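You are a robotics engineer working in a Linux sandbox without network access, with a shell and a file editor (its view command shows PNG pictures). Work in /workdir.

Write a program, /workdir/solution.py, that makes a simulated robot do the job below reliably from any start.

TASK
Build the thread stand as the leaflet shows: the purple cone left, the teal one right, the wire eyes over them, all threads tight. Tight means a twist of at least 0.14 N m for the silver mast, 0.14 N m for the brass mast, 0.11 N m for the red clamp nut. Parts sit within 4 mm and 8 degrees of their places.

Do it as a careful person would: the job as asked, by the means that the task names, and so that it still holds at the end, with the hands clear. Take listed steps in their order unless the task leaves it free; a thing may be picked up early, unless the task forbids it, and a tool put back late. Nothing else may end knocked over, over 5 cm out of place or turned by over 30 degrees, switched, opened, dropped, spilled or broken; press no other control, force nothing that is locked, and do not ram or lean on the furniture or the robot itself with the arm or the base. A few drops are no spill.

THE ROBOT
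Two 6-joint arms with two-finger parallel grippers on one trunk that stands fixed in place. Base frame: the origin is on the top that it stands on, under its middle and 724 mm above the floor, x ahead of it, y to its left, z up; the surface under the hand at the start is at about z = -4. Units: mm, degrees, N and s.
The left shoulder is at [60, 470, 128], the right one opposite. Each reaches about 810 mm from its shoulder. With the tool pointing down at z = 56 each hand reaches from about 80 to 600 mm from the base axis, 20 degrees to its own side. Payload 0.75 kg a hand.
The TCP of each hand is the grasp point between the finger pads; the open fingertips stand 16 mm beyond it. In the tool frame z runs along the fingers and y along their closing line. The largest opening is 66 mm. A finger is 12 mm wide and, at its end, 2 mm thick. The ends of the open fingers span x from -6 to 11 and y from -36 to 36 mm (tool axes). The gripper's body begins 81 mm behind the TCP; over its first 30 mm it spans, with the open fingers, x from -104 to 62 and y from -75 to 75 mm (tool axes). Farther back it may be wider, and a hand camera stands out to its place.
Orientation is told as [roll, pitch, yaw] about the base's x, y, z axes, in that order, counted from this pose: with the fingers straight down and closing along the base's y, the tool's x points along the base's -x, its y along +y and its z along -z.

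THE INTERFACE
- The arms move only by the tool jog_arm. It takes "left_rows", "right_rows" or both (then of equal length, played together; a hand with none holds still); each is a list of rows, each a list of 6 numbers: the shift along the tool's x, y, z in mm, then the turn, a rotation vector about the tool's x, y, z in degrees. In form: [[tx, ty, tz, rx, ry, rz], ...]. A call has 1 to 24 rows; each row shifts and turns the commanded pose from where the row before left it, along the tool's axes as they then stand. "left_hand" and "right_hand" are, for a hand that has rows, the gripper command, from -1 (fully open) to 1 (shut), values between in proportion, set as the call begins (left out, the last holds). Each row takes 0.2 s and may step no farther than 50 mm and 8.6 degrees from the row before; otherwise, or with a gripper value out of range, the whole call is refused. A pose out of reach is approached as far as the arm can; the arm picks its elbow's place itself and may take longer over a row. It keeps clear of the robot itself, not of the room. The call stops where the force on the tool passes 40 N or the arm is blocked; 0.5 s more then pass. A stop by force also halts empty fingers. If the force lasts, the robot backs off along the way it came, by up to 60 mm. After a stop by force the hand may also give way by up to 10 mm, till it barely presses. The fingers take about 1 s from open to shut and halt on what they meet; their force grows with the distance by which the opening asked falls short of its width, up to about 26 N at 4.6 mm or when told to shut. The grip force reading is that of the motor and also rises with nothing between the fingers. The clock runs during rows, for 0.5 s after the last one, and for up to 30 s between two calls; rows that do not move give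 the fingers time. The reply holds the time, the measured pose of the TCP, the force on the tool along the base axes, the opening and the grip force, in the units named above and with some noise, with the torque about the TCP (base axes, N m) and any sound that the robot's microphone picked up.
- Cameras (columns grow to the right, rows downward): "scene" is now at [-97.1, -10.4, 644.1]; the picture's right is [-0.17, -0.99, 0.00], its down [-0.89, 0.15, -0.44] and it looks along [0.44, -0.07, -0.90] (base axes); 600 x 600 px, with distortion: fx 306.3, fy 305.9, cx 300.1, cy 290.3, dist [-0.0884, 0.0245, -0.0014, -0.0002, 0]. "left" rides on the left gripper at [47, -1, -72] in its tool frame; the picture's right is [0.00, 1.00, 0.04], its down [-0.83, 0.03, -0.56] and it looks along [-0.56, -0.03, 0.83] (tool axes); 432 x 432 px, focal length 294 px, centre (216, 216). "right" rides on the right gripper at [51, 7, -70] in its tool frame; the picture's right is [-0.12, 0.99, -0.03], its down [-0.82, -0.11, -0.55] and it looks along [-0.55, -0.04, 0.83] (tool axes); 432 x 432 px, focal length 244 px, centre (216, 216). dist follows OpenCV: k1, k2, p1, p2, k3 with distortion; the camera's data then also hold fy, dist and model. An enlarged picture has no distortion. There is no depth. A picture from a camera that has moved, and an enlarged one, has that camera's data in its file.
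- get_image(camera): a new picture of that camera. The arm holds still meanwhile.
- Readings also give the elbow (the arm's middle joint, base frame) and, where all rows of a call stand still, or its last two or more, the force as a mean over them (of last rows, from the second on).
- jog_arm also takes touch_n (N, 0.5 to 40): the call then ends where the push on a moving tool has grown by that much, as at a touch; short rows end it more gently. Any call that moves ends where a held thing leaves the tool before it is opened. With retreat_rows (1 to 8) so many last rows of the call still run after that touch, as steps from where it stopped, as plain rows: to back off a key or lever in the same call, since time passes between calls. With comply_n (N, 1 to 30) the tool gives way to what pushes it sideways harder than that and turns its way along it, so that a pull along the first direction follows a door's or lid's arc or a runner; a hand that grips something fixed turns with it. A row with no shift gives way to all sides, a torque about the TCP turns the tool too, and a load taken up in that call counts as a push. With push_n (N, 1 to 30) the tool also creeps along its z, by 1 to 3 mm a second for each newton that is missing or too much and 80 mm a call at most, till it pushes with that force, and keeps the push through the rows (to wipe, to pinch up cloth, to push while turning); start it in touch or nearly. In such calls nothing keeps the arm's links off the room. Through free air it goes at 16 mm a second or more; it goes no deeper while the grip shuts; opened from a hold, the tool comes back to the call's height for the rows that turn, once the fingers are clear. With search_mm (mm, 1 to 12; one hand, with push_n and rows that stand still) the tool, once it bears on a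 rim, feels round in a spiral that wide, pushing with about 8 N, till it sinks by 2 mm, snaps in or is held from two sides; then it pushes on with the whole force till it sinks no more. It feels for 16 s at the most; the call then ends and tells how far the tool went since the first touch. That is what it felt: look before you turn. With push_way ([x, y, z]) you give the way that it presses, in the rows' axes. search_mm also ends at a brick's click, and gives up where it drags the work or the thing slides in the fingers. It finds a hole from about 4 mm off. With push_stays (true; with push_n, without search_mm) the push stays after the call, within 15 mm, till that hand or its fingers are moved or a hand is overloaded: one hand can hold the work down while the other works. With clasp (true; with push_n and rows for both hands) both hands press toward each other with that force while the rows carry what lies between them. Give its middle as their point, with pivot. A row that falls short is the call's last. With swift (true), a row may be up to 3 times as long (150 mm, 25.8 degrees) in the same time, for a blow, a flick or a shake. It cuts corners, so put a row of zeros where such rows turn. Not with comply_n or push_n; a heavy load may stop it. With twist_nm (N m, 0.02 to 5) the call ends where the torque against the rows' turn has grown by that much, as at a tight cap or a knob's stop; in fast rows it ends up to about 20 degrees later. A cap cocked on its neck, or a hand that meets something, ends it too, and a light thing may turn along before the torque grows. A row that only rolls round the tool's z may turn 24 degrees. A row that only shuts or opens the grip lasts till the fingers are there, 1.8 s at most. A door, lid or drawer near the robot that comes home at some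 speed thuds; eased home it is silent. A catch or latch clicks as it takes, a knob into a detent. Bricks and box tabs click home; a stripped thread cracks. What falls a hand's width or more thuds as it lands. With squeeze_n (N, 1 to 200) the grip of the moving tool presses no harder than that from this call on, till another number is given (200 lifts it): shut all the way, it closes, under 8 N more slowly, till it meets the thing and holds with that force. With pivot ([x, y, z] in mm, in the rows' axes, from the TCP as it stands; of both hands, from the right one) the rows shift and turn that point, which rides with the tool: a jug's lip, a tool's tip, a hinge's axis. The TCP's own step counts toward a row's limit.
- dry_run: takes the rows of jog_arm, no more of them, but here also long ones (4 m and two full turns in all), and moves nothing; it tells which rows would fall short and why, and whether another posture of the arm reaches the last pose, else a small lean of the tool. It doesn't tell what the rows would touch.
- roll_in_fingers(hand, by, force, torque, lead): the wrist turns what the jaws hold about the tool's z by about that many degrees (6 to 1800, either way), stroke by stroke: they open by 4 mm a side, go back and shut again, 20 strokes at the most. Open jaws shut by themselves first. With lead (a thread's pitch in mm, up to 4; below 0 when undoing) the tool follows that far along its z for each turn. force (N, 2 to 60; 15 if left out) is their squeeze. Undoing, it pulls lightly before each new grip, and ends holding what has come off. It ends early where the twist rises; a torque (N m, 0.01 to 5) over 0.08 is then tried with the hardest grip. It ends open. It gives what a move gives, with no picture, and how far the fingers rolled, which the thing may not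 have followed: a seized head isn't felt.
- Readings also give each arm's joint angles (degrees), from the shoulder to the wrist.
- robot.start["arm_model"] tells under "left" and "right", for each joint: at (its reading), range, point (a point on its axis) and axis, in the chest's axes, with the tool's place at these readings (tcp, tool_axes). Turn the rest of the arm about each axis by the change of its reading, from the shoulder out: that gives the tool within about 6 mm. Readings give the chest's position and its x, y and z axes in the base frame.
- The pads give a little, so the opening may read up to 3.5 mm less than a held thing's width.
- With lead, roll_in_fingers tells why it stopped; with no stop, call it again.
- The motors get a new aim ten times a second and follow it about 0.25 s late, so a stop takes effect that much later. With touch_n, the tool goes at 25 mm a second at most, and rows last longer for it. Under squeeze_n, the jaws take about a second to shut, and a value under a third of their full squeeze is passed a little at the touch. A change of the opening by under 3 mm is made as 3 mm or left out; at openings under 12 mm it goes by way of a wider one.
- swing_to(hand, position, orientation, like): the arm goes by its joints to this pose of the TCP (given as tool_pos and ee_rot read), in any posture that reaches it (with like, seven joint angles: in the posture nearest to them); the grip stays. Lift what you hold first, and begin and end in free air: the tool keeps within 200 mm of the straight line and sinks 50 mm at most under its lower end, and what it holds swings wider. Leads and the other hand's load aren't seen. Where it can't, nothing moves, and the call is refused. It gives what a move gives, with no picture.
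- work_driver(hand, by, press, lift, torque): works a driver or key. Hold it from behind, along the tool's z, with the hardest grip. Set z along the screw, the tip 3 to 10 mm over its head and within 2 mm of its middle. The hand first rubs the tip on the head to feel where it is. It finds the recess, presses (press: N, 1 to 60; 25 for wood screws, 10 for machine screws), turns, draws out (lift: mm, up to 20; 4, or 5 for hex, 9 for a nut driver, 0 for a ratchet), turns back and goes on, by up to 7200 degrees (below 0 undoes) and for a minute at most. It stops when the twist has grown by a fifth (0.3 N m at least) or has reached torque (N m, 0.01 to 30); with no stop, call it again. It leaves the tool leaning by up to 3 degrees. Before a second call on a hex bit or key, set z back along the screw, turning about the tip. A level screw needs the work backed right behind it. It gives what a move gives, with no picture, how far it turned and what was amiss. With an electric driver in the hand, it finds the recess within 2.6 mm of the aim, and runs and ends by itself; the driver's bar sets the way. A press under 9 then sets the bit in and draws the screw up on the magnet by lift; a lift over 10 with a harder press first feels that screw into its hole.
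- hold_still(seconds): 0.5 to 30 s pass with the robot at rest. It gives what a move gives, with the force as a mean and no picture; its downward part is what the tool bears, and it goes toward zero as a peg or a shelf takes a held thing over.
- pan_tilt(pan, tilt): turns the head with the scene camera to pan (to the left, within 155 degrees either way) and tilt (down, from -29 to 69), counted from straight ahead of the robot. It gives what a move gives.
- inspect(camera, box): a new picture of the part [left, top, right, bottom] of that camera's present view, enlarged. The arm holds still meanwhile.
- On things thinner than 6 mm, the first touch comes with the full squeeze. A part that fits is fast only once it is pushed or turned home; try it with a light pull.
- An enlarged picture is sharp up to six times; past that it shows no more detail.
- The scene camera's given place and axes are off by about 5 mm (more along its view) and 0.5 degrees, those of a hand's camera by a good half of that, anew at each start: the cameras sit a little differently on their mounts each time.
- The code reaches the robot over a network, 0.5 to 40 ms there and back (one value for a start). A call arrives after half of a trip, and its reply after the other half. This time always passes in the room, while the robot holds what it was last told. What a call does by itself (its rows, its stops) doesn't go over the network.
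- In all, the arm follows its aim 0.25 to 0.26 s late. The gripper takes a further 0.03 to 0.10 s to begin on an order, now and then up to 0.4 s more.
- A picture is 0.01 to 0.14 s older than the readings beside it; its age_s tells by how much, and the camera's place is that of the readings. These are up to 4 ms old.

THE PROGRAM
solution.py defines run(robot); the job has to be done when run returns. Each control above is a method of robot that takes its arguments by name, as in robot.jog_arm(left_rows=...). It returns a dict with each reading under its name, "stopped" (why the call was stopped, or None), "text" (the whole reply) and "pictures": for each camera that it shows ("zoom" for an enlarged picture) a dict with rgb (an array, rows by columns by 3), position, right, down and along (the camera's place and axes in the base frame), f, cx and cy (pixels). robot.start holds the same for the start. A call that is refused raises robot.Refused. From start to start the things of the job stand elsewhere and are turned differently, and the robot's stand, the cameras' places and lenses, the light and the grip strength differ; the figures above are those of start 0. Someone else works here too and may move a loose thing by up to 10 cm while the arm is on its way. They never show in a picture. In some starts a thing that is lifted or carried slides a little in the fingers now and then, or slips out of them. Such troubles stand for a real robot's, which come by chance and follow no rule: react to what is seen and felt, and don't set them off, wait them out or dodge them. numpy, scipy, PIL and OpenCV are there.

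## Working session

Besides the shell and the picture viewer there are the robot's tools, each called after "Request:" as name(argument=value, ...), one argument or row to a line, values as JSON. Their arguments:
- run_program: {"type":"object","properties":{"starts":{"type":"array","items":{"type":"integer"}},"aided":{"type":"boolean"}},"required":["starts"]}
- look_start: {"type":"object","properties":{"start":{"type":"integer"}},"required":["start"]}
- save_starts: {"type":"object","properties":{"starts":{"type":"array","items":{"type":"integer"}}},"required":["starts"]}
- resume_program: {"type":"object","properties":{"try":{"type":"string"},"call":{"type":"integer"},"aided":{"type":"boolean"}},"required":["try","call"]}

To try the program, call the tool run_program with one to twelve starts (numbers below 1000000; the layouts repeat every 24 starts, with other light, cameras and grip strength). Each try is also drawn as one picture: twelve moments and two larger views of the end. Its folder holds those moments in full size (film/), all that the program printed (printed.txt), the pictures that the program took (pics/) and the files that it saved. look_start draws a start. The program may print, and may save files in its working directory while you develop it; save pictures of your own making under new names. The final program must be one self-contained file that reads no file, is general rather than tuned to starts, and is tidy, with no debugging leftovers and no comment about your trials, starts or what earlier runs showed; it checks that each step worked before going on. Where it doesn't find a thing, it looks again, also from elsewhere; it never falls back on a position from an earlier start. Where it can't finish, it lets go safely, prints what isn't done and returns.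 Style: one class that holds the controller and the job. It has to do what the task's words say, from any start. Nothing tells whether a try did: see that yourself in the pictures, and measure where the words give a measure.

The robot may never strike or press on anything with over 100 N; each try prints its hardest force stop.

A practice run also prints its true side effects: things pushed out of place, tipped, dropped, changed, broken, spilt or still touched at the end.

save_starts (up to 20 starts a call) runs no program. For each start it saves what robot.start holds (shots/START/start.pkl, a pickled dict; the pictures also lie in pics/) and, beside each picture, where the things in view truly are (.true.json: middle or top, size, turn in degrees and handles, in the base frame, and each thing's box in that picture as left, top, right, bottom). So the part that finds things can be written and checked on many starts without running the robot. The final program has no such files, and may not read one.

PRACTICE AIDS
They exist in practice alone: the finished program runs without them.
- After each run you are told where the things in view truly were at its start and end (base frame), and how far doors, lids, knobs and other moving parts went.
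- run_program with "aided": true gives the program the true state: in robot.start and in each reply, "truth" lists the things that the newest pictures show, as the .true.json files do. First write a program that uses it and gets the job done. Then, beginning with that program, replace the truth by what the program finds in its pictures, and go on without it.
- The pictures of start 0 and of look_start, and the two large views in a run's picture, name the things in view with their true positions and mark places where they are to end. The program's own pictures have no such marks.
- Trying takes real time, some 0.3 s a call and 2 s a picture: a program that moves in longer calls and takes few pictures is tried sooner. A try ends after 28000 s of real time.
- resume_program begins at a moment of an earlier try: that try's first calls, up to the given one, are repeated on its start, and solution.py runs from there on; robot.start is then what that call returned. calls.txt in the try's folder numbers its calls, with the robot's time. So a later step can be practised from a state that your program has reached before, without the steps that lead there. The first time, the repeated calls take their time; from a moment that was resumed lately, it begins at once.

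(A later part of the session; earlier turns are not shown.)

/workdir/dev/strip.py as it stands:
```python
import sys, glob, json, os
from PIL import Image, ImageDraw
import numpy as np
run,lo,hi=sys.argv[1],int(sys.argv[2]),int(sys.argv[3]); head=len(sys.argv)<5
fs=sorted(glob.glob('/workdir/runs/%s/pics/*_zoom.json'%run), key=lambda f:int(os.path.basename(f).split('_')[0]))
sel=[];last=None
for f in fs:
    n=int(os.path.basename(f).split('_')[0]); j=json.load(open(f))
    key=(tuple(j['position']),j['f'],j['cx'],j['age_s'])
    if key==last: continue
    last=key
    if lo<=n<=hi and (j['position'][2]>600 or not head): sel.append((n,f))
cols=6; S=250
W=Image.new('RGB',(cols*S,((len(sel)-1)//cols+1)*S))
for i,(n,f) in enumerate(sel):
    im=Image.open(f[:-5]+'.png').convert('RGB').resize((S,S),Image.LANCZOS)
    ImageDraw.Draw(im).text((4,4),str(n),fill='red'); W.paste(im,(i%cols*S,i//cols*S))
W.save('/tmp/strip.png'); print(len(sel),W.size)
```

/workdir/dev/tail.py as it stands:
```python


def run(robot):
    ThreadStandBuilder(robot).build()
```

Request:
run_program(
  starts=[128,129,131,133,136,137],
)

```text
start 128: the program ran to its end; ended at 12767 s after 11790 calls; force stops 0; side effects: none; picture: runs/045_start128/film.png
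truly, at the start (base frame, mm): thread guide bar middle [157.0, 7.0, 9.0], turned 96.0 degrees; wooden spindle middle [112.0, 168.0, 63.0], turned -78.0 degrees; cone saucer middle [188.0, 355.0, 5.0], turned 92.0 degrees; purple serger cone middle [171.0, 235.0, 54.0], turned 137.0 degrees; wooden spindle middle [187.0, -170.0, 63.0], turned -117.0 degrees; cone saucer middle [240.0, -312.0, 8.0], turned -168.0 degrees; teal serger cone middle [371.0, -242.0, 54.0], turned 79.0 degrees; silver mast middle [295.0, 164.0, 62.0], turned -49.0 degrees; brass mast middle [365.0, -120.0, 63.0], turned 122.0 degrees; red clamp nut middle [285.0, -208.0, 12.0], turned 70.0 degrees; thread stand foot middle [278.0, 27.0, 21.0], turned -78.0 degrees; thread stand parts board middle [234.0, 18.0, 7.0], turned -78.0 degrees; leaflet middle [563.0, -284.0, 124.0], turned -79.0 degrees; iron middle [718.0, 144.0, 228.0], turned -78.0 degrees
truly, at the end (base frame, mm): thread guide bar middle [168.0, -7.0, 9.0], turned 95.0 degrees; wooden spindle middle [125.0, 155.0, 63.0], turned -78.0 degrees; cone saucer middle [192.0, 355.0, -2.0], turned 94.0 degrees; purple serger cone middle [185.0, 221.0, 54.0], turned 136.0 degrees; wooden spindle middle [195.0, -183.0, 63.0], turned -118.0 degrees; cone saucer middle [250.0, -348.0, -2.0], turned -168.0 degrees; teal serger cone middle [378.0, -258.0, 54.0], turned 78.0 degrees; silver mast middle [308.0, 148.0, 62.0], turned -50.0 degrees; brass mast middle [324.0, 21.0, 78.0], turned 11.0 degrees; red clamp nut middle [293.0, -223.0, 12.0], turned 69.0 degrees; orange t-shirt middle [399.0, -628.0, 18.0], its own corners (two of the hem, then the upper outer ends) [[418.0, -632.0, -7.0], [372.0, -582.0, -7.0], [343.0, -552.0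, -3.0], [479.0, -685.0, -7.0]], the middle of its top edge [373.0, -516.0, -7.0], 24% lying open; leaflet middle [563.0, -284.0, 124.0], turned -79.0 degrees
Not done: the silver mast is not fast in its place.
Not done: the brass mast is not fast in its place.
Not done: the spindle is not fast in its place.
Not done: the spindle is not fast in its place.
Not done: the saucer is not fast in its place.
Not done: the saucer is not fast in its place.
Not done: the purple cone is not fast in its place.
Not done: the teal cone is not fast in its place.
Not done: the guide bar is not fast in its place.
Not done: the clamp nut is not fast in its place.

start 129: the program ran to its end; ended at 1511 s after 1375 calls; force stops 0; side effects: none; picture: runs/045_start129/film.png
truly, at the start (base frame, mm): thread guide bar middle [137.0, -47.0, 10.0], turned 96.0 degrees; wooden spindle middle [144.0, 144.0, 66.0], turned 93.0 degrees; cone saucer middle [353.0, 176.0, 9.0], turned -176.0 degrees; purple serger cone middle [297.0, -318.0, 56.0], turned 41.0 degrees; wooden spindle middle [154.0, -213.0, 66.0], turned 88.0 degrees; cone saucer middle [212.0, -352.0, 11.0], turned 4.0 degrees; teal serger cone middle [287.0, 254.0, 56.0], turned 18.0 degrees; silver mast middle [300.0, 133.0, 64.0], turned -171.0 degrees; brass mast middle [327.0, -197.0, 65.0], turned 74.0 degrees; red clamp nut middle [212.0, -238.0, 14.0], turned 105.0 degrees; thread stand foot middle [273.0, -26.0, 22.0], turned -85.0 degrees; thread stand parts board middle [226.0, -30.0, 8.0], turned -85.0 degrees; leaflet middle [511.0, -390.0, 125.0], turned -86.0 degrees; iron heat dial middle [724.0, 18.0, 230.0], turned to 0.0 degrees (shut 0.0, open 270.0); iron middle [723.0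, 33.0, 227.0], turned -85.0 degrees
truly, at the end (base frame, mm): thread guide bar middle [282.0, -25.0, 229.0], turned -86.0 degrees; cone saucer middle [242.0, 31.0, 46.0], turned 76.0 degrees; purple serger cone middle [243.0, 31.0, 95.0], turned 31.0 degrees; cone saucer middle [251.0, -86.0, 46.0], turned -43.0 degrees; teal serger cone middle [252.0, -86.0, 95.0], turned 14.0 degrees; silver mast middle [310.0, -24.0, 80.0], turned -16.0 degrees; brass mast middle [310.0, -24.0, 186.0], turned -100.0 degrees; red clamp nut middle [310.0, -24.0, 245.0], turned -62.0 degrees; leaflet middle [511.0, -390.0, 125.0], turned -86.0 degrees; orange t-shirt middle [306.0, -692.0, 19.0], its own corners (two of the hem, then the upper outer ends) [[324.0, -698.0, -6.0], [285.0, -643.0, -6.0], [261.0, -609.0, -2.0], [378.0, -758.0, -6.0]], the middle of its top edge [295.0, -578.0, -6.0], 24% lying open; thread stand foot middle [273.0, -27.0, 22.0], turned -85.0 degrees
truly, parts that move: iron heat dial turns from 0 (shut) to 270 (open) degrees: 0 at the start, 0 to 0 on the way, 0 at the end

start 131: the program ran to its end; ended at 1244 s after 1143 calls; force stops 0; side effects: none; picture: runs/045_start131/film.png
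truly, at the start (base frame, mm): thread guide bar middle [145.0, -42.0, 10.0], turned 93.0 degrees; wooden spindle middle [133.0, 129.0, 64.0], turned -98.0 degrees; cone saucer middle [181.0, 181.0, 11.0], turned -48.0 degrees; purple serger cone middle [344.0, 197.0, 55.0], turned 67.0 degrees; wooden spindle middle [139.0, -211.0, 64.0], turned 125.0 degrees; cone saucer middle [184.0, -405.0, 0.0], turned -9.0 degrees; teal serger cone middle [259.0, -262.0, 55.0], turned 107.0 degrees; silver mast middle [297.0, 135.0, 62.0], turned 104.0 degrees; brass mast middle [286.0, -171.0, 63.0], turned 95.0 degrees; red clamp nut middle [114.0, -162.0, 13.0], turned -74.0 degrees; thread stand foot middle [266.0, -39.0, 21.0], turned -89.0 degrees; thread stand parts board middle [221.0, -39.0, 8.0], turned -89.0 degrees; leaflet middle [478.0, -415.0, 126.0], turned -90.0 degrees; iron heat dial middle [721.0, -25.0, 226.0], turned to 0.0 degrees (shut 0.0, open 270.0); iron middle [720.0, -11.0, 223.0], turned -89.0 degrees; cream pillowcase middle [724.0, -416.0, 156.0], its own corners [[603.0, -234.0, 153.0], [603.0, -241.0, 155.0], [601.0, -240.0, 157.0], [610.0, -236.0, 157.0]], 28% lying open
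truly, at the end (base frame, mm): thread guide bar middle [274.0, -39.0, 222.0], turned -89.0 degrees; cone saucer middle [239.0, 18.0, 45.0], turned -25.0 degrees; purple serger cone middle [238.0, 19.0, 92.0], turned 26.0 degrees; cone saucer middle [240.0, -95.0, 45.0], turned -150.0 degrees; teal serger cone middle [241.0, -94.0, 92.0], turned 152.0 degrees; silver mast middle [301.0, -38.0, 77.0], turned -143.0 degrees; brass mast middle [301.0, -38.0, 181.0], turned -126.0 degrees; red clamp nut middle [301.0, -38.0, 237.0], turned -129.0 degrees; leaflet middle [478.0, -415.0, 126.0], turned -90.0 degrees; orange t-shirt middle [255.0, -705.0, 19.0], its own corners (two of the hem, then the upper outer ends) [[273.0, -713.0, -6.0], [238.0, -655.0, -6.0], [215.0, -619.0, -2.0], [322.0, -776.0, -6.0]], the middle of its top edge [252.0, -590.0, -6.0], 24% lying open; thread stand foot middle [266.0, -39.0, 21.0], turned -89.0 degrees; thread stand parts board middle [221.0, -39.0, 8.0], turned -89.0 degrees
truly, parts that move: iron heat dial turns from 0 (shut) to 270 (open) degrees: 0 at the start, 0 to 0 on the way, 0 at the end

start 133: the program ran to its end; ended at 1564 s after 1473 calls; force stops 0; side effects: none; picture: runs/045_start133/film.png
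truly, at the start (base frame, mm): thread guide bar middle [202.0, 161.0, 18.0], turned 94.0 degrees; wooden spindle middle [100.0, 130.0, 74.0], turned 144.0 degrees; cone saucer middle [52.0, 270.0, 19.0], turned -174.0 degrees; purple serger cone middle [320.0, -300.0, 64.0], turned 116.0 degrees; wooden spindle middle [143.0, -224.0, 74.0], turned -55.0 degrees; cone saucer middle [245.0, -348.0, 19.0], turned -162.0 degrees; teal serger cone middle [295.0, 215.0, 64.0], turned -136.0 degrees; silver mast middle [288.0, 113.0, 72.0], turned -156.0 degrees; brass mast middle [304.0, -156.0, 73.0], turned -147.0 degrees; red clamp nut middle [122.0, -98.0, 21.0], turned 125.0 degrees; thread stand foot middle [256.0, -30.0, 30.0], turned -83.0 degrees; thread stand parts board middle [210.0, -36.0, 16.0], turned -83.0 degrees; leaflet middle [507.0, -364.0, 132.0], turned -82.0 degrees; iron heat dial middle [705.0, 30.0, 233.0], turned to 0.0 degrees (shut 0.0, open 270.0); iron middle [703.0, 44.0, 230.0], turned -83.0 degrees
truly, at the end (base frame, mm): thread guide bar middle [266.0, -29.0, 239.0], turned -83.0 degrees; cone saucer middle [223.0, 25.0, 54.0], turned 173.0 degrees; purple serger cone middle [222.0, 26.0, 104.0], turned 127.0 degrees; cone saucer middle [238.0, -93.0, 54.0], turned -152.0 degrees; teal serger cone middle [238.0, -93.0, 104.0], turned -121.0 degrees; silver mast middle [294.0, -26.0, 88.0], turned -153.0 degrees; brass mast middle [294.0, -26.0, 196.0], turned -115.0 degrees; red clamp nut middle [294.0, -26.0, 255.0], turned -67.0 degrees; leaflet middle [507.0, -364.0, 132.0], turned -82.0 degrees; orange t-shirt middle [312.0, -695.0, 26.0], its own corners (two of the hem, then the upper outer ends) [[330.0, -700.0, 1.0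], [289.0, -647.0, 1.0], [263.0, -613.0, 5.0], [386.0, -759.0, 1.0]], the middle of its top edge [297.0, -581.0, 1.0], 24% lying open; thread stand foot middle [257.0, -31.0, 30.0], turned -83.0 degrees; thread stand parts board middle [210.0, -36.0, 16.0], turned -83.0 degrees
truly, parts that move: iron heat dial turns from 0 (shut) to 270 (open) degrees: 0 at the start, 0 to 0 on the way, 0 at the end
Mishap: the guide bar is not where it was.
Mishap: the guide bar has left the fingers.

start 136: the program ran to its end; ended at 1481 s after 1400 calls; force stops 0; side effects: none; picture: runs/045_start136/film.png
truly, at the start (base frame, mm): thread guide bar middle [142.0, -56.0, 13.0], turned 96.0 degrees; wooden spindle middle [101.0, 112.0, 65.0], turned 19.0 degrees; cone saucer middle [19.0, 194.0, 9.0], turned 175.0 degrees; purple serger cone middle [187.0, 296.0, 45.0], turned 122.0 degrees; wooden spindle middle [182.0, -211.0, 65.0], turned -42.0 degrees; cone saucer middle [192.0, -380.0, 3.0], turned 29.0 degrees; teal serger cone middle [339.0, -278.0, 57.0], turned 112.0 degrees; silver mast middle [280.0, 110.0, 64.0], turned 150.0 degrees; brass mast middle [316.0, -188.0, 65.0], turned -4.0 degrees; red clamp nut middle [99.0, 75.0, 16.0], turned 143.0 degrees; thread stand foot middle [256.0, -29.0, 24.0], turned -80.0 degrees; thread stand parts board middle [213.0, -37.0, 11.0], turned -80.0 degrees; leaflet middle [520.0, -347.0, 129.0], turned -80.0 degrees; iron heat dial middle [704.0, 57.0, 235.0], turned to 0.0 degrees (shut 0.0, open 270.0); iron middle [701.0, 72.0, 232.0], turned -80.0 degrees; cream pillowcase middle [770.0, -327.0, 159.0], its own corners [[621.0, -168.0, 156.0], [623.0, -175.0, 158.0], [621.0,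 -174.0, 160.0], [628.0, -168.0, 161.0]], 28% lying open
truly, at the end (base frame, mm): thread guide bar middle [265.0, -23.0, 221.0], turned -86.0 degrees; cone saucer middle [222.0, 23.0, 47.0], turned -90.0 degrees; purple serger cone middle [224.0, 23.0, 94.0], turned 104.0 degrees; cone saucer middle [243.0, -87.0, 47.0], turned -160.0 degrees; teal serger cone middle [243.0, -88.0, 94.0], turned 174.0 degrees; silver mast middle [292.0, -22.0, 79.0], turned -41.0 degrees; brass mast middle [292.0, -22.0, 180.0], turned -179.0 degrees; red clamp nut middle [292.0, -22.0, 235.0], turned -135.0 degrees; leaflet middle [520.0, -347.0, 129.0], turned -80.0 degrees; orange t-shirt middle [354.0, -689.0, 22.0], its own corners (two of the hem, then the upper outer ends) [[372.0, -693.0, -2.0], [329.0, -642.0, -2.0], [301.0, -610.0, 2.0], [432.0, -748.0, -3.0]], the middle of its top edge [332.0, -576.0, -2.0], 24% lying open; thread stand foot middle [258.0, -28.0, 24.0], turned -80.0 degrees; thread stand parts board middle [213.0, -37.0, 11.0], turned -80.0 degrees
truly, parts that move: iron heat dial turns from 0 (shut) to 270 (open) degrees: 0 at the start, 0 to 0 on the way, 0 at the end

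start 137: the program ran to its end; ended at 1541 s after 1413 calls; force stops 0; side effects: none; picture: runs/045_start137/film.png
truly, at the start (base frame, mm): thread guide bar middle [141.0, -49.0, 11.0], turned 99.0 degrees; wooden spindle middle [92.0, 136.0, 67.0], turned 135.0 degrees; cone saucer middle [263.0, 277.0, 12.0], turned -134.0 degrees; purple serger cone middle [197.0, 261.0, 58.0], turned -97.0 degrees; wooden spindle middle [175.0, -209.0, 67.0], turned 40.0 degrees; cone saucer middle [290.0, -370.0, 0.0], turned 61.0 degrees; teal serger cone middle [295.0, -197.0, 58.0], turned 10.0 degrees; silver mast middle [269.0, 159.0, 65.0], turned 83.0 degrees; brass mast middle [336.0, -173.0, 66.0], turned -2.0 degrees; red clamp nut middle [142.0, -188.0, 15.0], turned -171.0 degrees; thread stand foot middle [265.0, -4.0, 23.0], turned -76.0 degrees; thread stand parts board middle [220.0, -15.0, 9.0], turned -76.0 degrees; leaflet middle [551.0, -323.0, 126.0], turned -76.0 degrees; iron heat dial middle [704.0, 107.0, 232.0], turned to 0.0 degrees (shut 0.0, open 270.0); iron middle [701.0, 121.0, 228.0], turned -76.0 degrees
truly, at the end (base frame, mm): thread guide bar middle [281.0, -4.0, 232.0], turned -84.0 degrees; cone saucer middle [238.0, 49.0, 48.0], turned -80.0 degrees; purple serger cone middle [239.0, 50.0, 97.0], turned -126.0 degrees; wooden spindle middle [254.0, -68.0, 83.0], turned 72.0 degrees; cone saucer middle [254.0, -68.0, 48.0], turned 43.0 degrees; teal serger cone middle [253.0, -68.0, 97.0], turned 64.0 degrees; silver mast middle [310.0, -1.0, 81.0], turned 74.0 degrees; brass mast middle [310.0, -1.0, 189.0], turned -109.0 degrees; red clamp nut middle [310.0, -1.0, 247.0], turned 101.0 degrees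; leaflet middle [551.0, -323.0, 126.0], turned -76.0 degrees; orange t-shirt middle [398.0, -658.0, 19.0], its own corners (two of the hem, then the upper outer ends) [[417.0, -661.0, -5.0], [370.0, -612.0, -5.0], [341.0, -582.0, -1.0], [479.0, -712.0, -6.0]], the middle of its top edge [370.0, -546.0, -5.0], 24% lying open
truly, parts that move: iron heat dial turns from 0 (shut) to 270 (open) degrees: 0 at the start, 0 to 0 on the way, 0 at the end
Mishap: the brass mast can't reach its place in this grip.
Mishap: the brass mast can't reach its place in this grip.
```

```bash
cd /workdir; cat runs/045_start128/printed.txt | uniq -c | head -20; python3 dev/strip.py 045_start128 0 130 all
```

```text
      1 Not done: the silver mast is not fast in its place.
      1 Not done: the brass mast is not fast in its place.
      2 Not done: the spindle is not fast in its place.
      2 Not done: the saucer is not fast in its place.
      1 Not done: the purple cone is not fast in its place.
      1 Not done: the teal cone is not fast in its place.
      1 Not done: the guide bar is not fast in its place.
      1 Not done: the clamp nut is not fast in its place.
63 (1500, 2750)
```

View /tmp/strip.png

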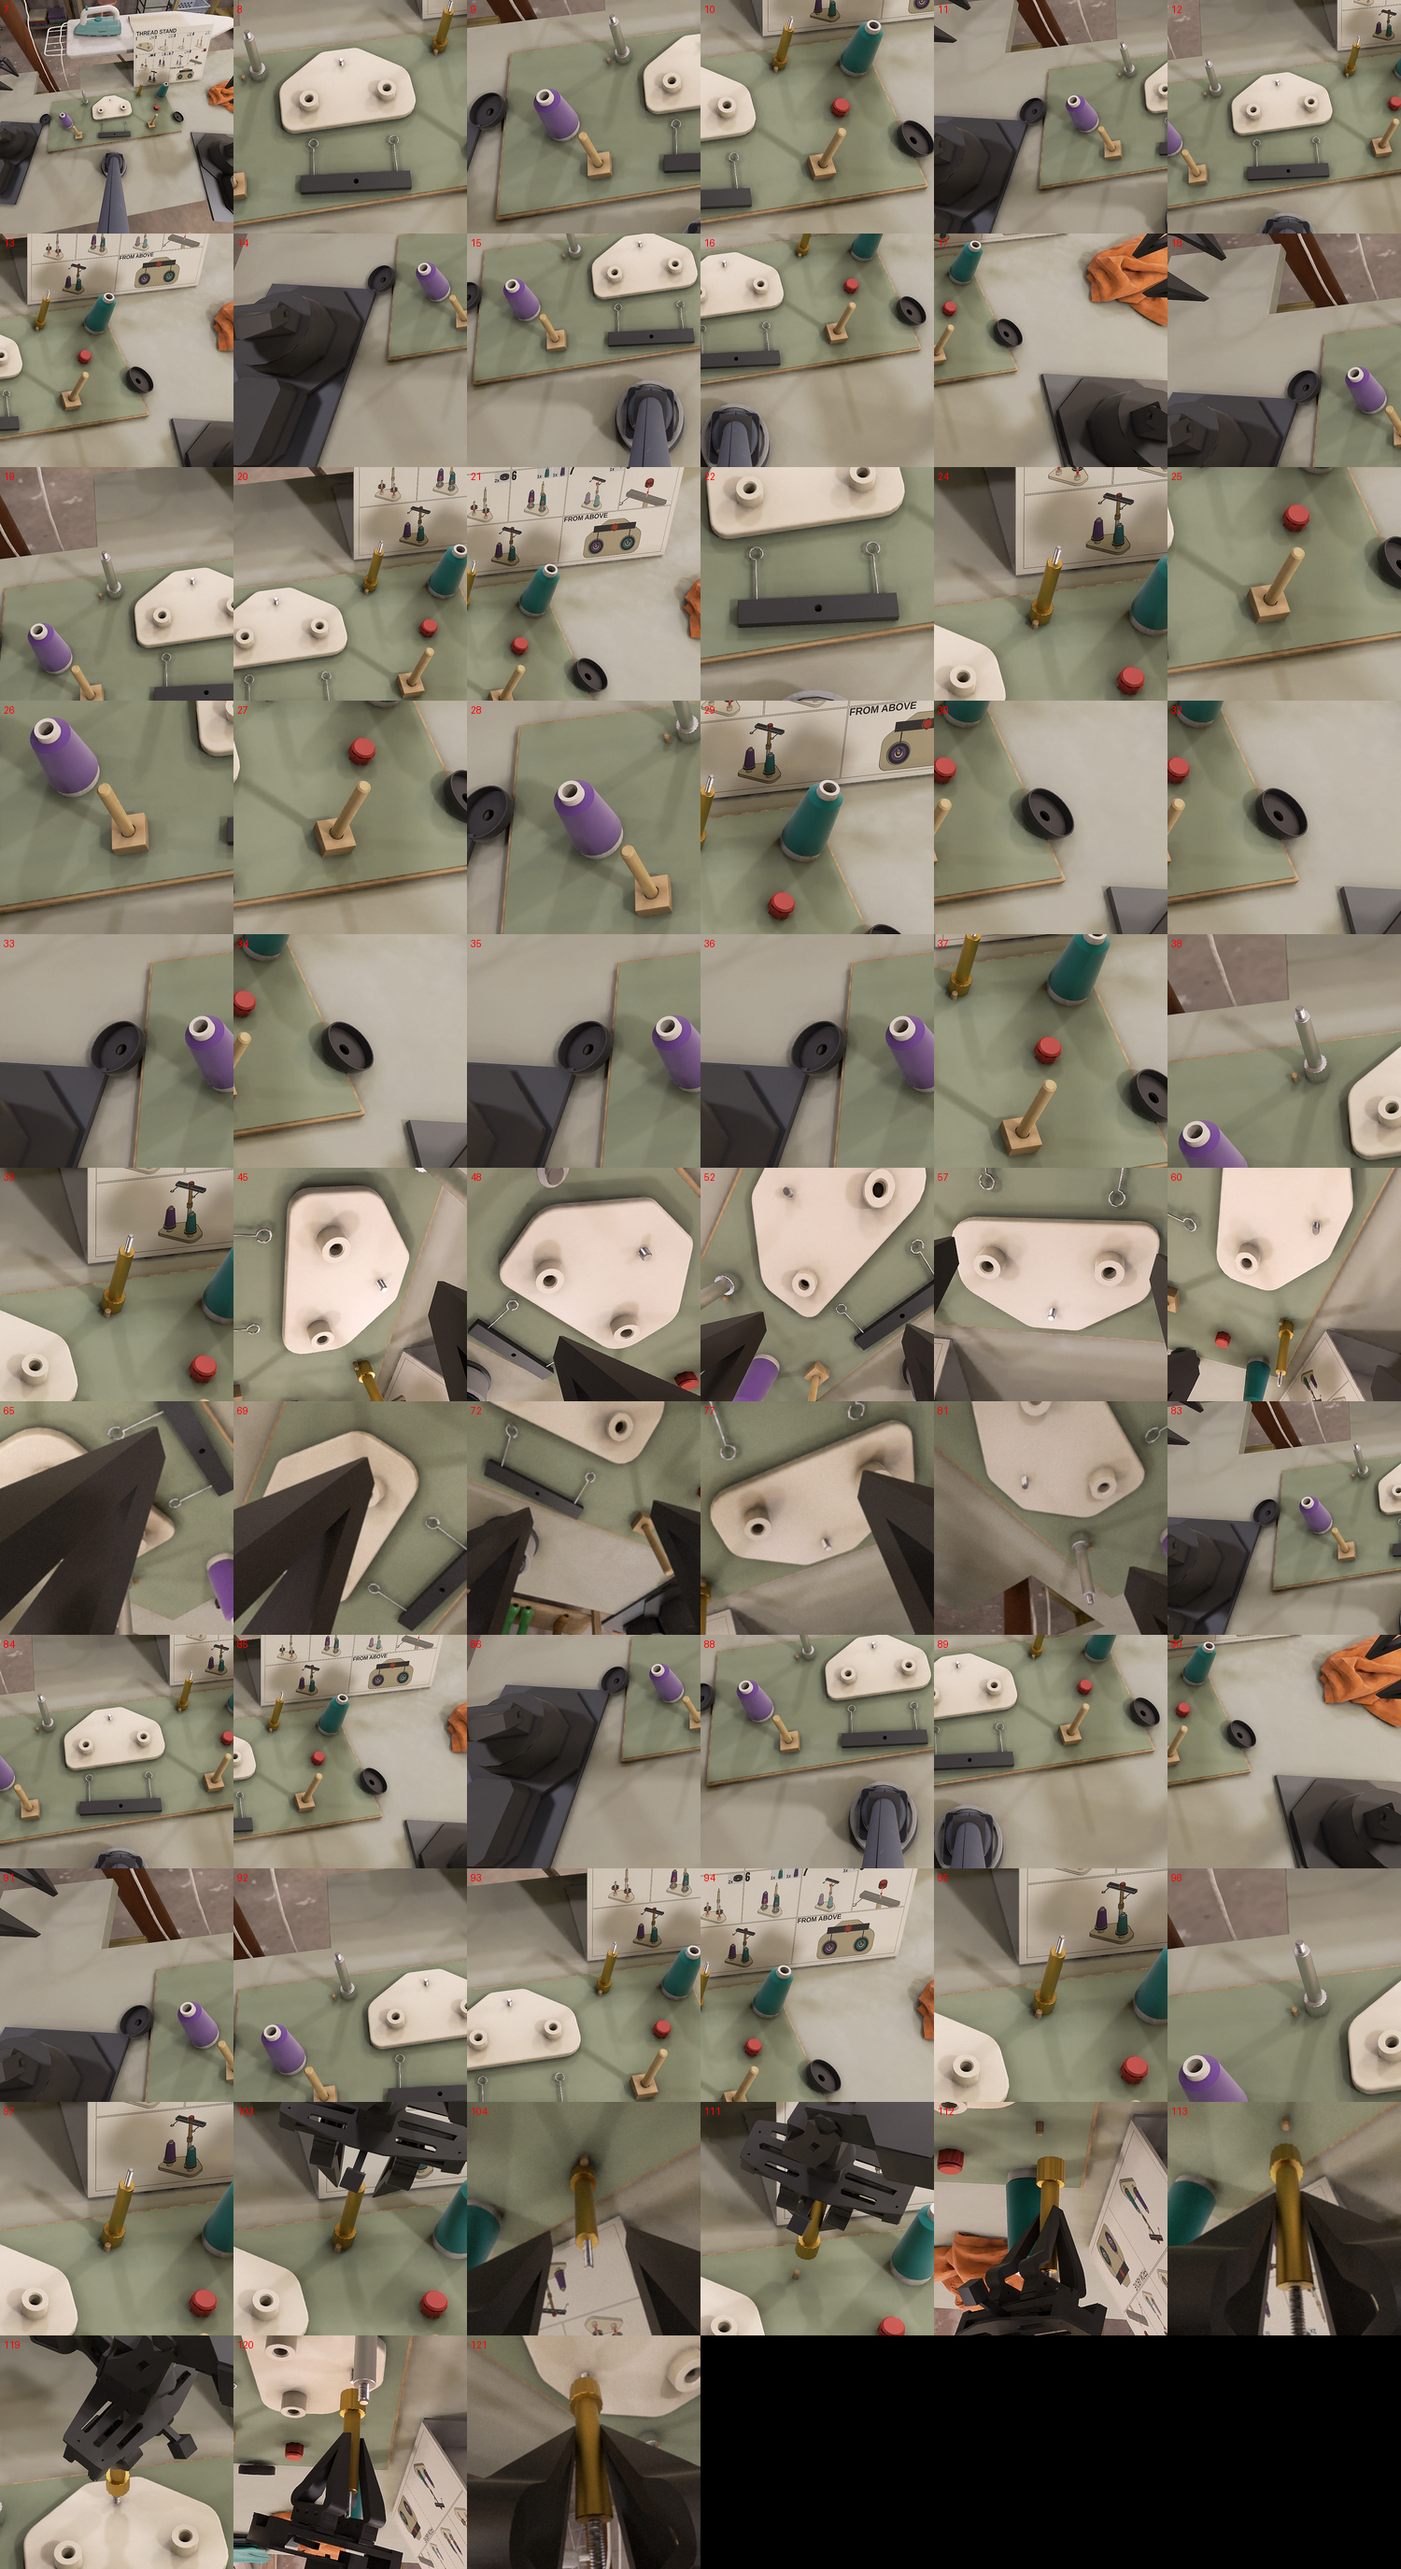

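```bash
cd /workdir; sed -n '/    def track/,$p' dev/src/c_vision.py
```

```text
    def track(self, views, thing, sigma, about=SAME):
        """Follows a thing that has shifted by some multiple of sigma, if that fits better."""
        for factor in (3, 7):
            before, match = self.belief(), thing.match
            self.doubt(thing.own, factor * sigma, about)
            self.search(views, [thing])
            self.fit(views, [thing])
            if thing.match < max(match + 0.04, LIKELY):
                self.believe(before)
                thing.match = match
            if thing.match > SURE:
                break

    def reconsider(self, views, thing, places):
        """Fits a thing afresh from several poses, and keeps the estimate that matches best."""
        before = self.belief()
        best = Bag(score=thing.match + 0.04, match=thing.match, belief=before)
        for place in places:
            centre = pose(carry(place, thing.middle))
            self.suppose(thing, place, spread(3, 12), thing.holder, centre)
            self.fit(views, [thing], (5, 3))
            self.fit(views, [thing], (2.5, 1.5))
            if thing.shown > 60 and thing.match > best.score:
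                best = Bag(score=thing.match, match=thing.match, belief=self.belief())
            self.believe(before)
        self.believe(best.belief)
        thing.match = best.match

    # ------------------------------------------------------------ finding

    def scan(self, view, solids, spots):
        """The spot and the heading at which some level solids fit a picture's edges best."""
        camera, found = self.place(view.camera), []
        points, ways = outline_of(solids, camera[:3, 3] - spots.mean(0), 25)
        for yaw in np.arange(-60, 60, 2) * DEG:
            places = pose(spots) @ spin("z", yaw)
            seen = inv(camera) @ places
            scores = edge_score(view, carry(seen, points), turned(seen, ways), 6).sum(1)
            found.append(Bag(score=scores.max(), place=places[scores.argmax()]))
        return ranked(found)[0].place

    def find_board(self):
        """Seeks the board, which fixes the world frame, and the foot; tells whether both show."""
        both, self.base.value = [self.board, self.foot], SAME
        view = self.view(self.head, (240, 0, 0), 560)
        plates = [self.board.solids[0], prism(self.foot.solids[0].corners, 0, PLATE, FOOT_PLACE)]
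        spots = grid(range(100, 450, 8), range(-240, 240, 8), [7])
        self.base.value = inv(self.scan(view, plates, spots))
        self.doubt(self.base, spread(8, 2) * (1, 1, 1, 0.1, 0.1, 1), keep=0)
        self.suppose(self.board, SAME, np.zeros(6))
        self.suppose(self.foot, FOOT_PLACE, PUSH)
        self.search([view], both)
        self.fit([view], both, (12, 8, 4))
        self.fit([self.view(self.head, (0, y, 0), 170) for y in (0, 190, -190)], both)
        if self.foot.match < 0.4:
            view = self.view(self.head, FOOT_PLACE[:3, 3], 250)
            spots = grid(range(-70, 160, 5), range(-120, 120, 5), [0])
            self.suppose(self.foot, self.scan(view, self.foot.solids, spots), 3 * PUSH)
            self.fit([view], [self.foot], (8, 4, 2))
        return min(self.board.match, self.foot.match) >= 0.3

    def ground(self, points):
        """Height of the table, the board or the foot's plate under some points."""
        plate, on_foot = self.foot.solids[0], carry(inv(self.place(self.foot)), points)
        levels = (plate.normals * plate.corners).sum(1)
        inside = (on_foot[..., :2] @ plate.normals.T < levels).all(-1)
        return np.where(inside, PLATE, np.where((abs(points[..., :2]) < BOARD).all(-1), 0, TABLE))

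    def sightings(self, view, thing, turns):
        """Scored poses at which a picture shows a part's colour and outline, at rest."""
        camera, mask, found = self.place(view.camera), coloured(view.rgb, thing.colour), []
        spots = grid(np.arange(-290, 250, 2.5), np.arange(-560, 560, 2.5), [0])
        spots[:, 2] = self.ground(spots)
        spots = spots[room_behind(spots, 20) > 0]
        heights = [-turned(turn, thing.cloud - thing.middle)[:, 2].min() for turn in turns]
        local = carry(inv(camera), spots + [0, 0, heights[0]])
        wide = int((80 if thing.kind == "bar" else 16) * view.focal / np.median(length(local))) + 1
        spots = spots[values_at(cv2.blur(mask, (wide, wide)), pixels(view, local)) > 0.15]
        pole = self.fixed(POLE_BALLS[:11])
        spots = spots[~behind_balls(pole, spots + [0, 0, heights[0]], camera[:3, 3])]
        body = skin(thing.solids[:1], 4)
        body = 0.8 * body[::len(body) // 20] + 0.2 * body.mean(0) - thing.middle
        cells = np.floor(spots[:, :2] / 80) @ [1, 100]
        for cell, (turn, height) in product(np.unique(cells), zip(turns, heights)):
            middles = spots[cells == cell] + [0, 0, height]
            local, facing = carry(inv(camera), middles)[:, None], inv(camera) @ turn
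            tint = values_at(mask, pixels(view, local + turned(facing, body))).mean(1)
            keep = tint > (0.25 if thing.radius < 40 else 0.5)
            if keep.any():
                eye = turned(inv(turn), camera[:3, 3] - middles[keep].mean(0)) + thing.middle
                points, ways = outline_of(thing.solids, eye, 5)
                shown = ~hides(thing.solids[0], points, eye)
                points = local[keep] + turned(facing, points[shown] - thing.middle)
                scores = edge_score(view, points, turned(facing, ways[shown]), 1.7)
                scores = balanced(scores) * np.minimum(tint[keep], 0.7) ** 0.5
                best = np.argsort(-scores)[:10]
                found += [Bag(score=score, bonus=0, view=view, middle=middle, turn=turn)
                          for score, middle in zip(scores[best], middles[keep][best])]
        return ranked(found)[:3000]

    def examine(self, view, thing, guess):
        """Fits a guessed pose to a picture, and slides it along the line of sight till it rests."""
        self.suppose(thing, guess, spread(3, 5), about=pose(carry(guess, thing.middle)))
        self.fit([view], [thing], (5, 3, 2))
        place, sight = self.place(thing), self.middle(thing) - self.place(view.camera)[:3, 3]
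        upright = lean(place) < 8
        if upright:
            place = pose(self.middle(thing)) @ spin("z", heading(place)) @ pose(-thing.middle)
        places = pose(np.arange(25, -25, -0.5)[:, None] * sight / min(sight[2], -30)) @ place
        clouds = carry(places, thing.cloud)
        resting = places[abs((clouds[..., 2] - self.ground(clouds)).min(1)).argmin()]
        self.suppose(thing, resting, spread(1, 2) * (3, 3, 1, 1, 1, 2) * (1 if upright else 2))
        self.fit([view], [thing])

    def guesses(self, thing, views, fallen, vacant):
        """The three poses, clear of the other parts, at which some pictures show a part best."""
        before, turns, picks = self.belief(), attitudes(thing.kind, fallen), []
        for guess in ranked(sum((self.sightings(view, thing, turns) for view in views), [])):
            guess.place = pose(guess.middle) @ guess.turn @ pose(-thing.middle)
            if len(picks) < 16 and all(length(guess.middle - pick.middle) > 12
                                       or lean(inv(guess.turn) @ pick.turn) > 18 for pick in picks):
                if vacant(guess.place):
                    picks.append(guess)
        for pick in picks:
            self.examine(pick.view, thing, pick.place)
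            pick.score, pick.place = thing.match * min(thing.shown / 30, 1), self.place(thing)
            self.believe(before)
        return ranked(picks)[:3]

    def find(self, thing, views, least=LIKELY):
        """Seeks a loose part where it is likely, then all over some pictures; tells if it shows.

        The silver mast mirrors what is around it, so a faint outline will do if it is on a peg.
        """
        others = cKDTree(np.vstack([self.cloud(other) for other in self.parts
                                    if other.known and other is not thing] + [(0, 0, 1e4)]))

        def vacant(place):
            return np.median(others.query(carry(place, thing.cloud[::9]))[0]) > 5

        hints = [(self.place(thing), 0)] if thing.known else []
        if thing.kind == "silver" and self.brass.known:
            hints += [(peg, 0.15) for peg in PEGS if vacant(peg)]
        hints = [Bag(score=1, place=place, bonus=bonus, view=views[0]) for place, bonus in hints]
        before, best = self.belief(), Bag(score=least, belief=None)
        for fallen in (None, False, True):
            for pick in hints if fallen is None else self.guesses(thing, views, fallen, vacant):
                if pick.score > best.score - 0.15:
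                    middle = carry(pick.place, thing.middle)
                    close = self.view(pick.view.camera, middle, thing.radius + 25)
                    self.examine(close, thing, pick.place)
                    score = thing.match + pick.bonus
                    if thing.shown > 30 and score > best.score and vacant(self.place(thing)):
                        best = Bag(score=score, belief=self.belief())
                    self.believe(before)
            if best.score > SURE:
                break
        thing.known, thing.holder = best.belief is not None, None
        self.believe(best.belief or before)
        return thing.known

    def overview(self, camera):
        """Enlarged pictures that cover as much of the table as a camera sees."""
        centres = grid((-110, 90), (360, 120, -120, -360), [30])
        if camera.holder:
            centres = centres[np.argsort(-unit(carry(inv(self.place(camera)), centres))[:, 2])[:4]]
        return [self.view(camera, centre, 185) for centre in centres]
```

```bash
cd /workdir; ls; ls dev dev/src; wc -l dev/src/* solution.py; cat dev/build.sh; cat dev/ed.py
```

```text
__pycache__
dev
mont.py
pics
runs
shots
solution.py
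start0
dev:
__pycache__
a1.py
b0.py
ba.py
ba2.py
build.sh
collect.py
debug.py
drop.py
ed.py
final_candidate1.py
final_candidate2.py
ft.py
full.py
k1.py
k2.py
k3.py
k_008_start0.pkl
k_008_start3.pkl
kin.py
lg.sh
load.py
shapes0.py
sl.py
src
src_v1
src_v2
strip.py
strokes.py
sv.py
t1.py
t10.py
t11.py
t2.py
t3.py
t3.sh
t4.py
t5.py
t6.py
t7.py
t8.py
t9.py
tail.py
tools.py
vis.py
which.txt
x1.py
x10.py
x11.py
x12.py
x13.py
x14.py
x2.py
x3.py
x4.py
x5.py
x6.py
x7.py
x8.py
x9.py

dev/src:
a_head.py
b_filter.py
c_vision.py
d_motion.py
e_job.py
   570 dev/src/a_head.py
   160 dev/src/b_filter.py
   312 dev/src/c_vision.py
   177 dev/src/d_motion.py
   562 dev/src/e_job.py
  1785 solution.py
  3566 total
#!/bin/bash
# build.sh            -> final solution ; build.sh exp.py -> dev solution
cd /workdir
if [ -z "$1" ]; then cat dev/src/*.py dev/tail.py > solution.py; else cat dev/src/*.py dev/debug.py dev/$1 > solution.py; fi
python -m py_compile solution.py
def sub(f,a,b,n=1):
    f=F(f); s=open(f).read(); assert s.count(a)>=1,(f,a); assert n==0 or s.count(a)==n,(f,a,s.count(a)); open(f,'w').write(s.replace(a,b))
def cut(f,a,b,new):
    f=F(f); s=open(f).read(); i=s.index(a); j=s.index(b,i) if b else len(s); open(f,'w').write(s[:i]+new+s[j:])
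def F(f):
    import glob
    return glob.glob('/workdir/dev/src/%s_*.py'%f)[0] if len(f)==1 else f
```

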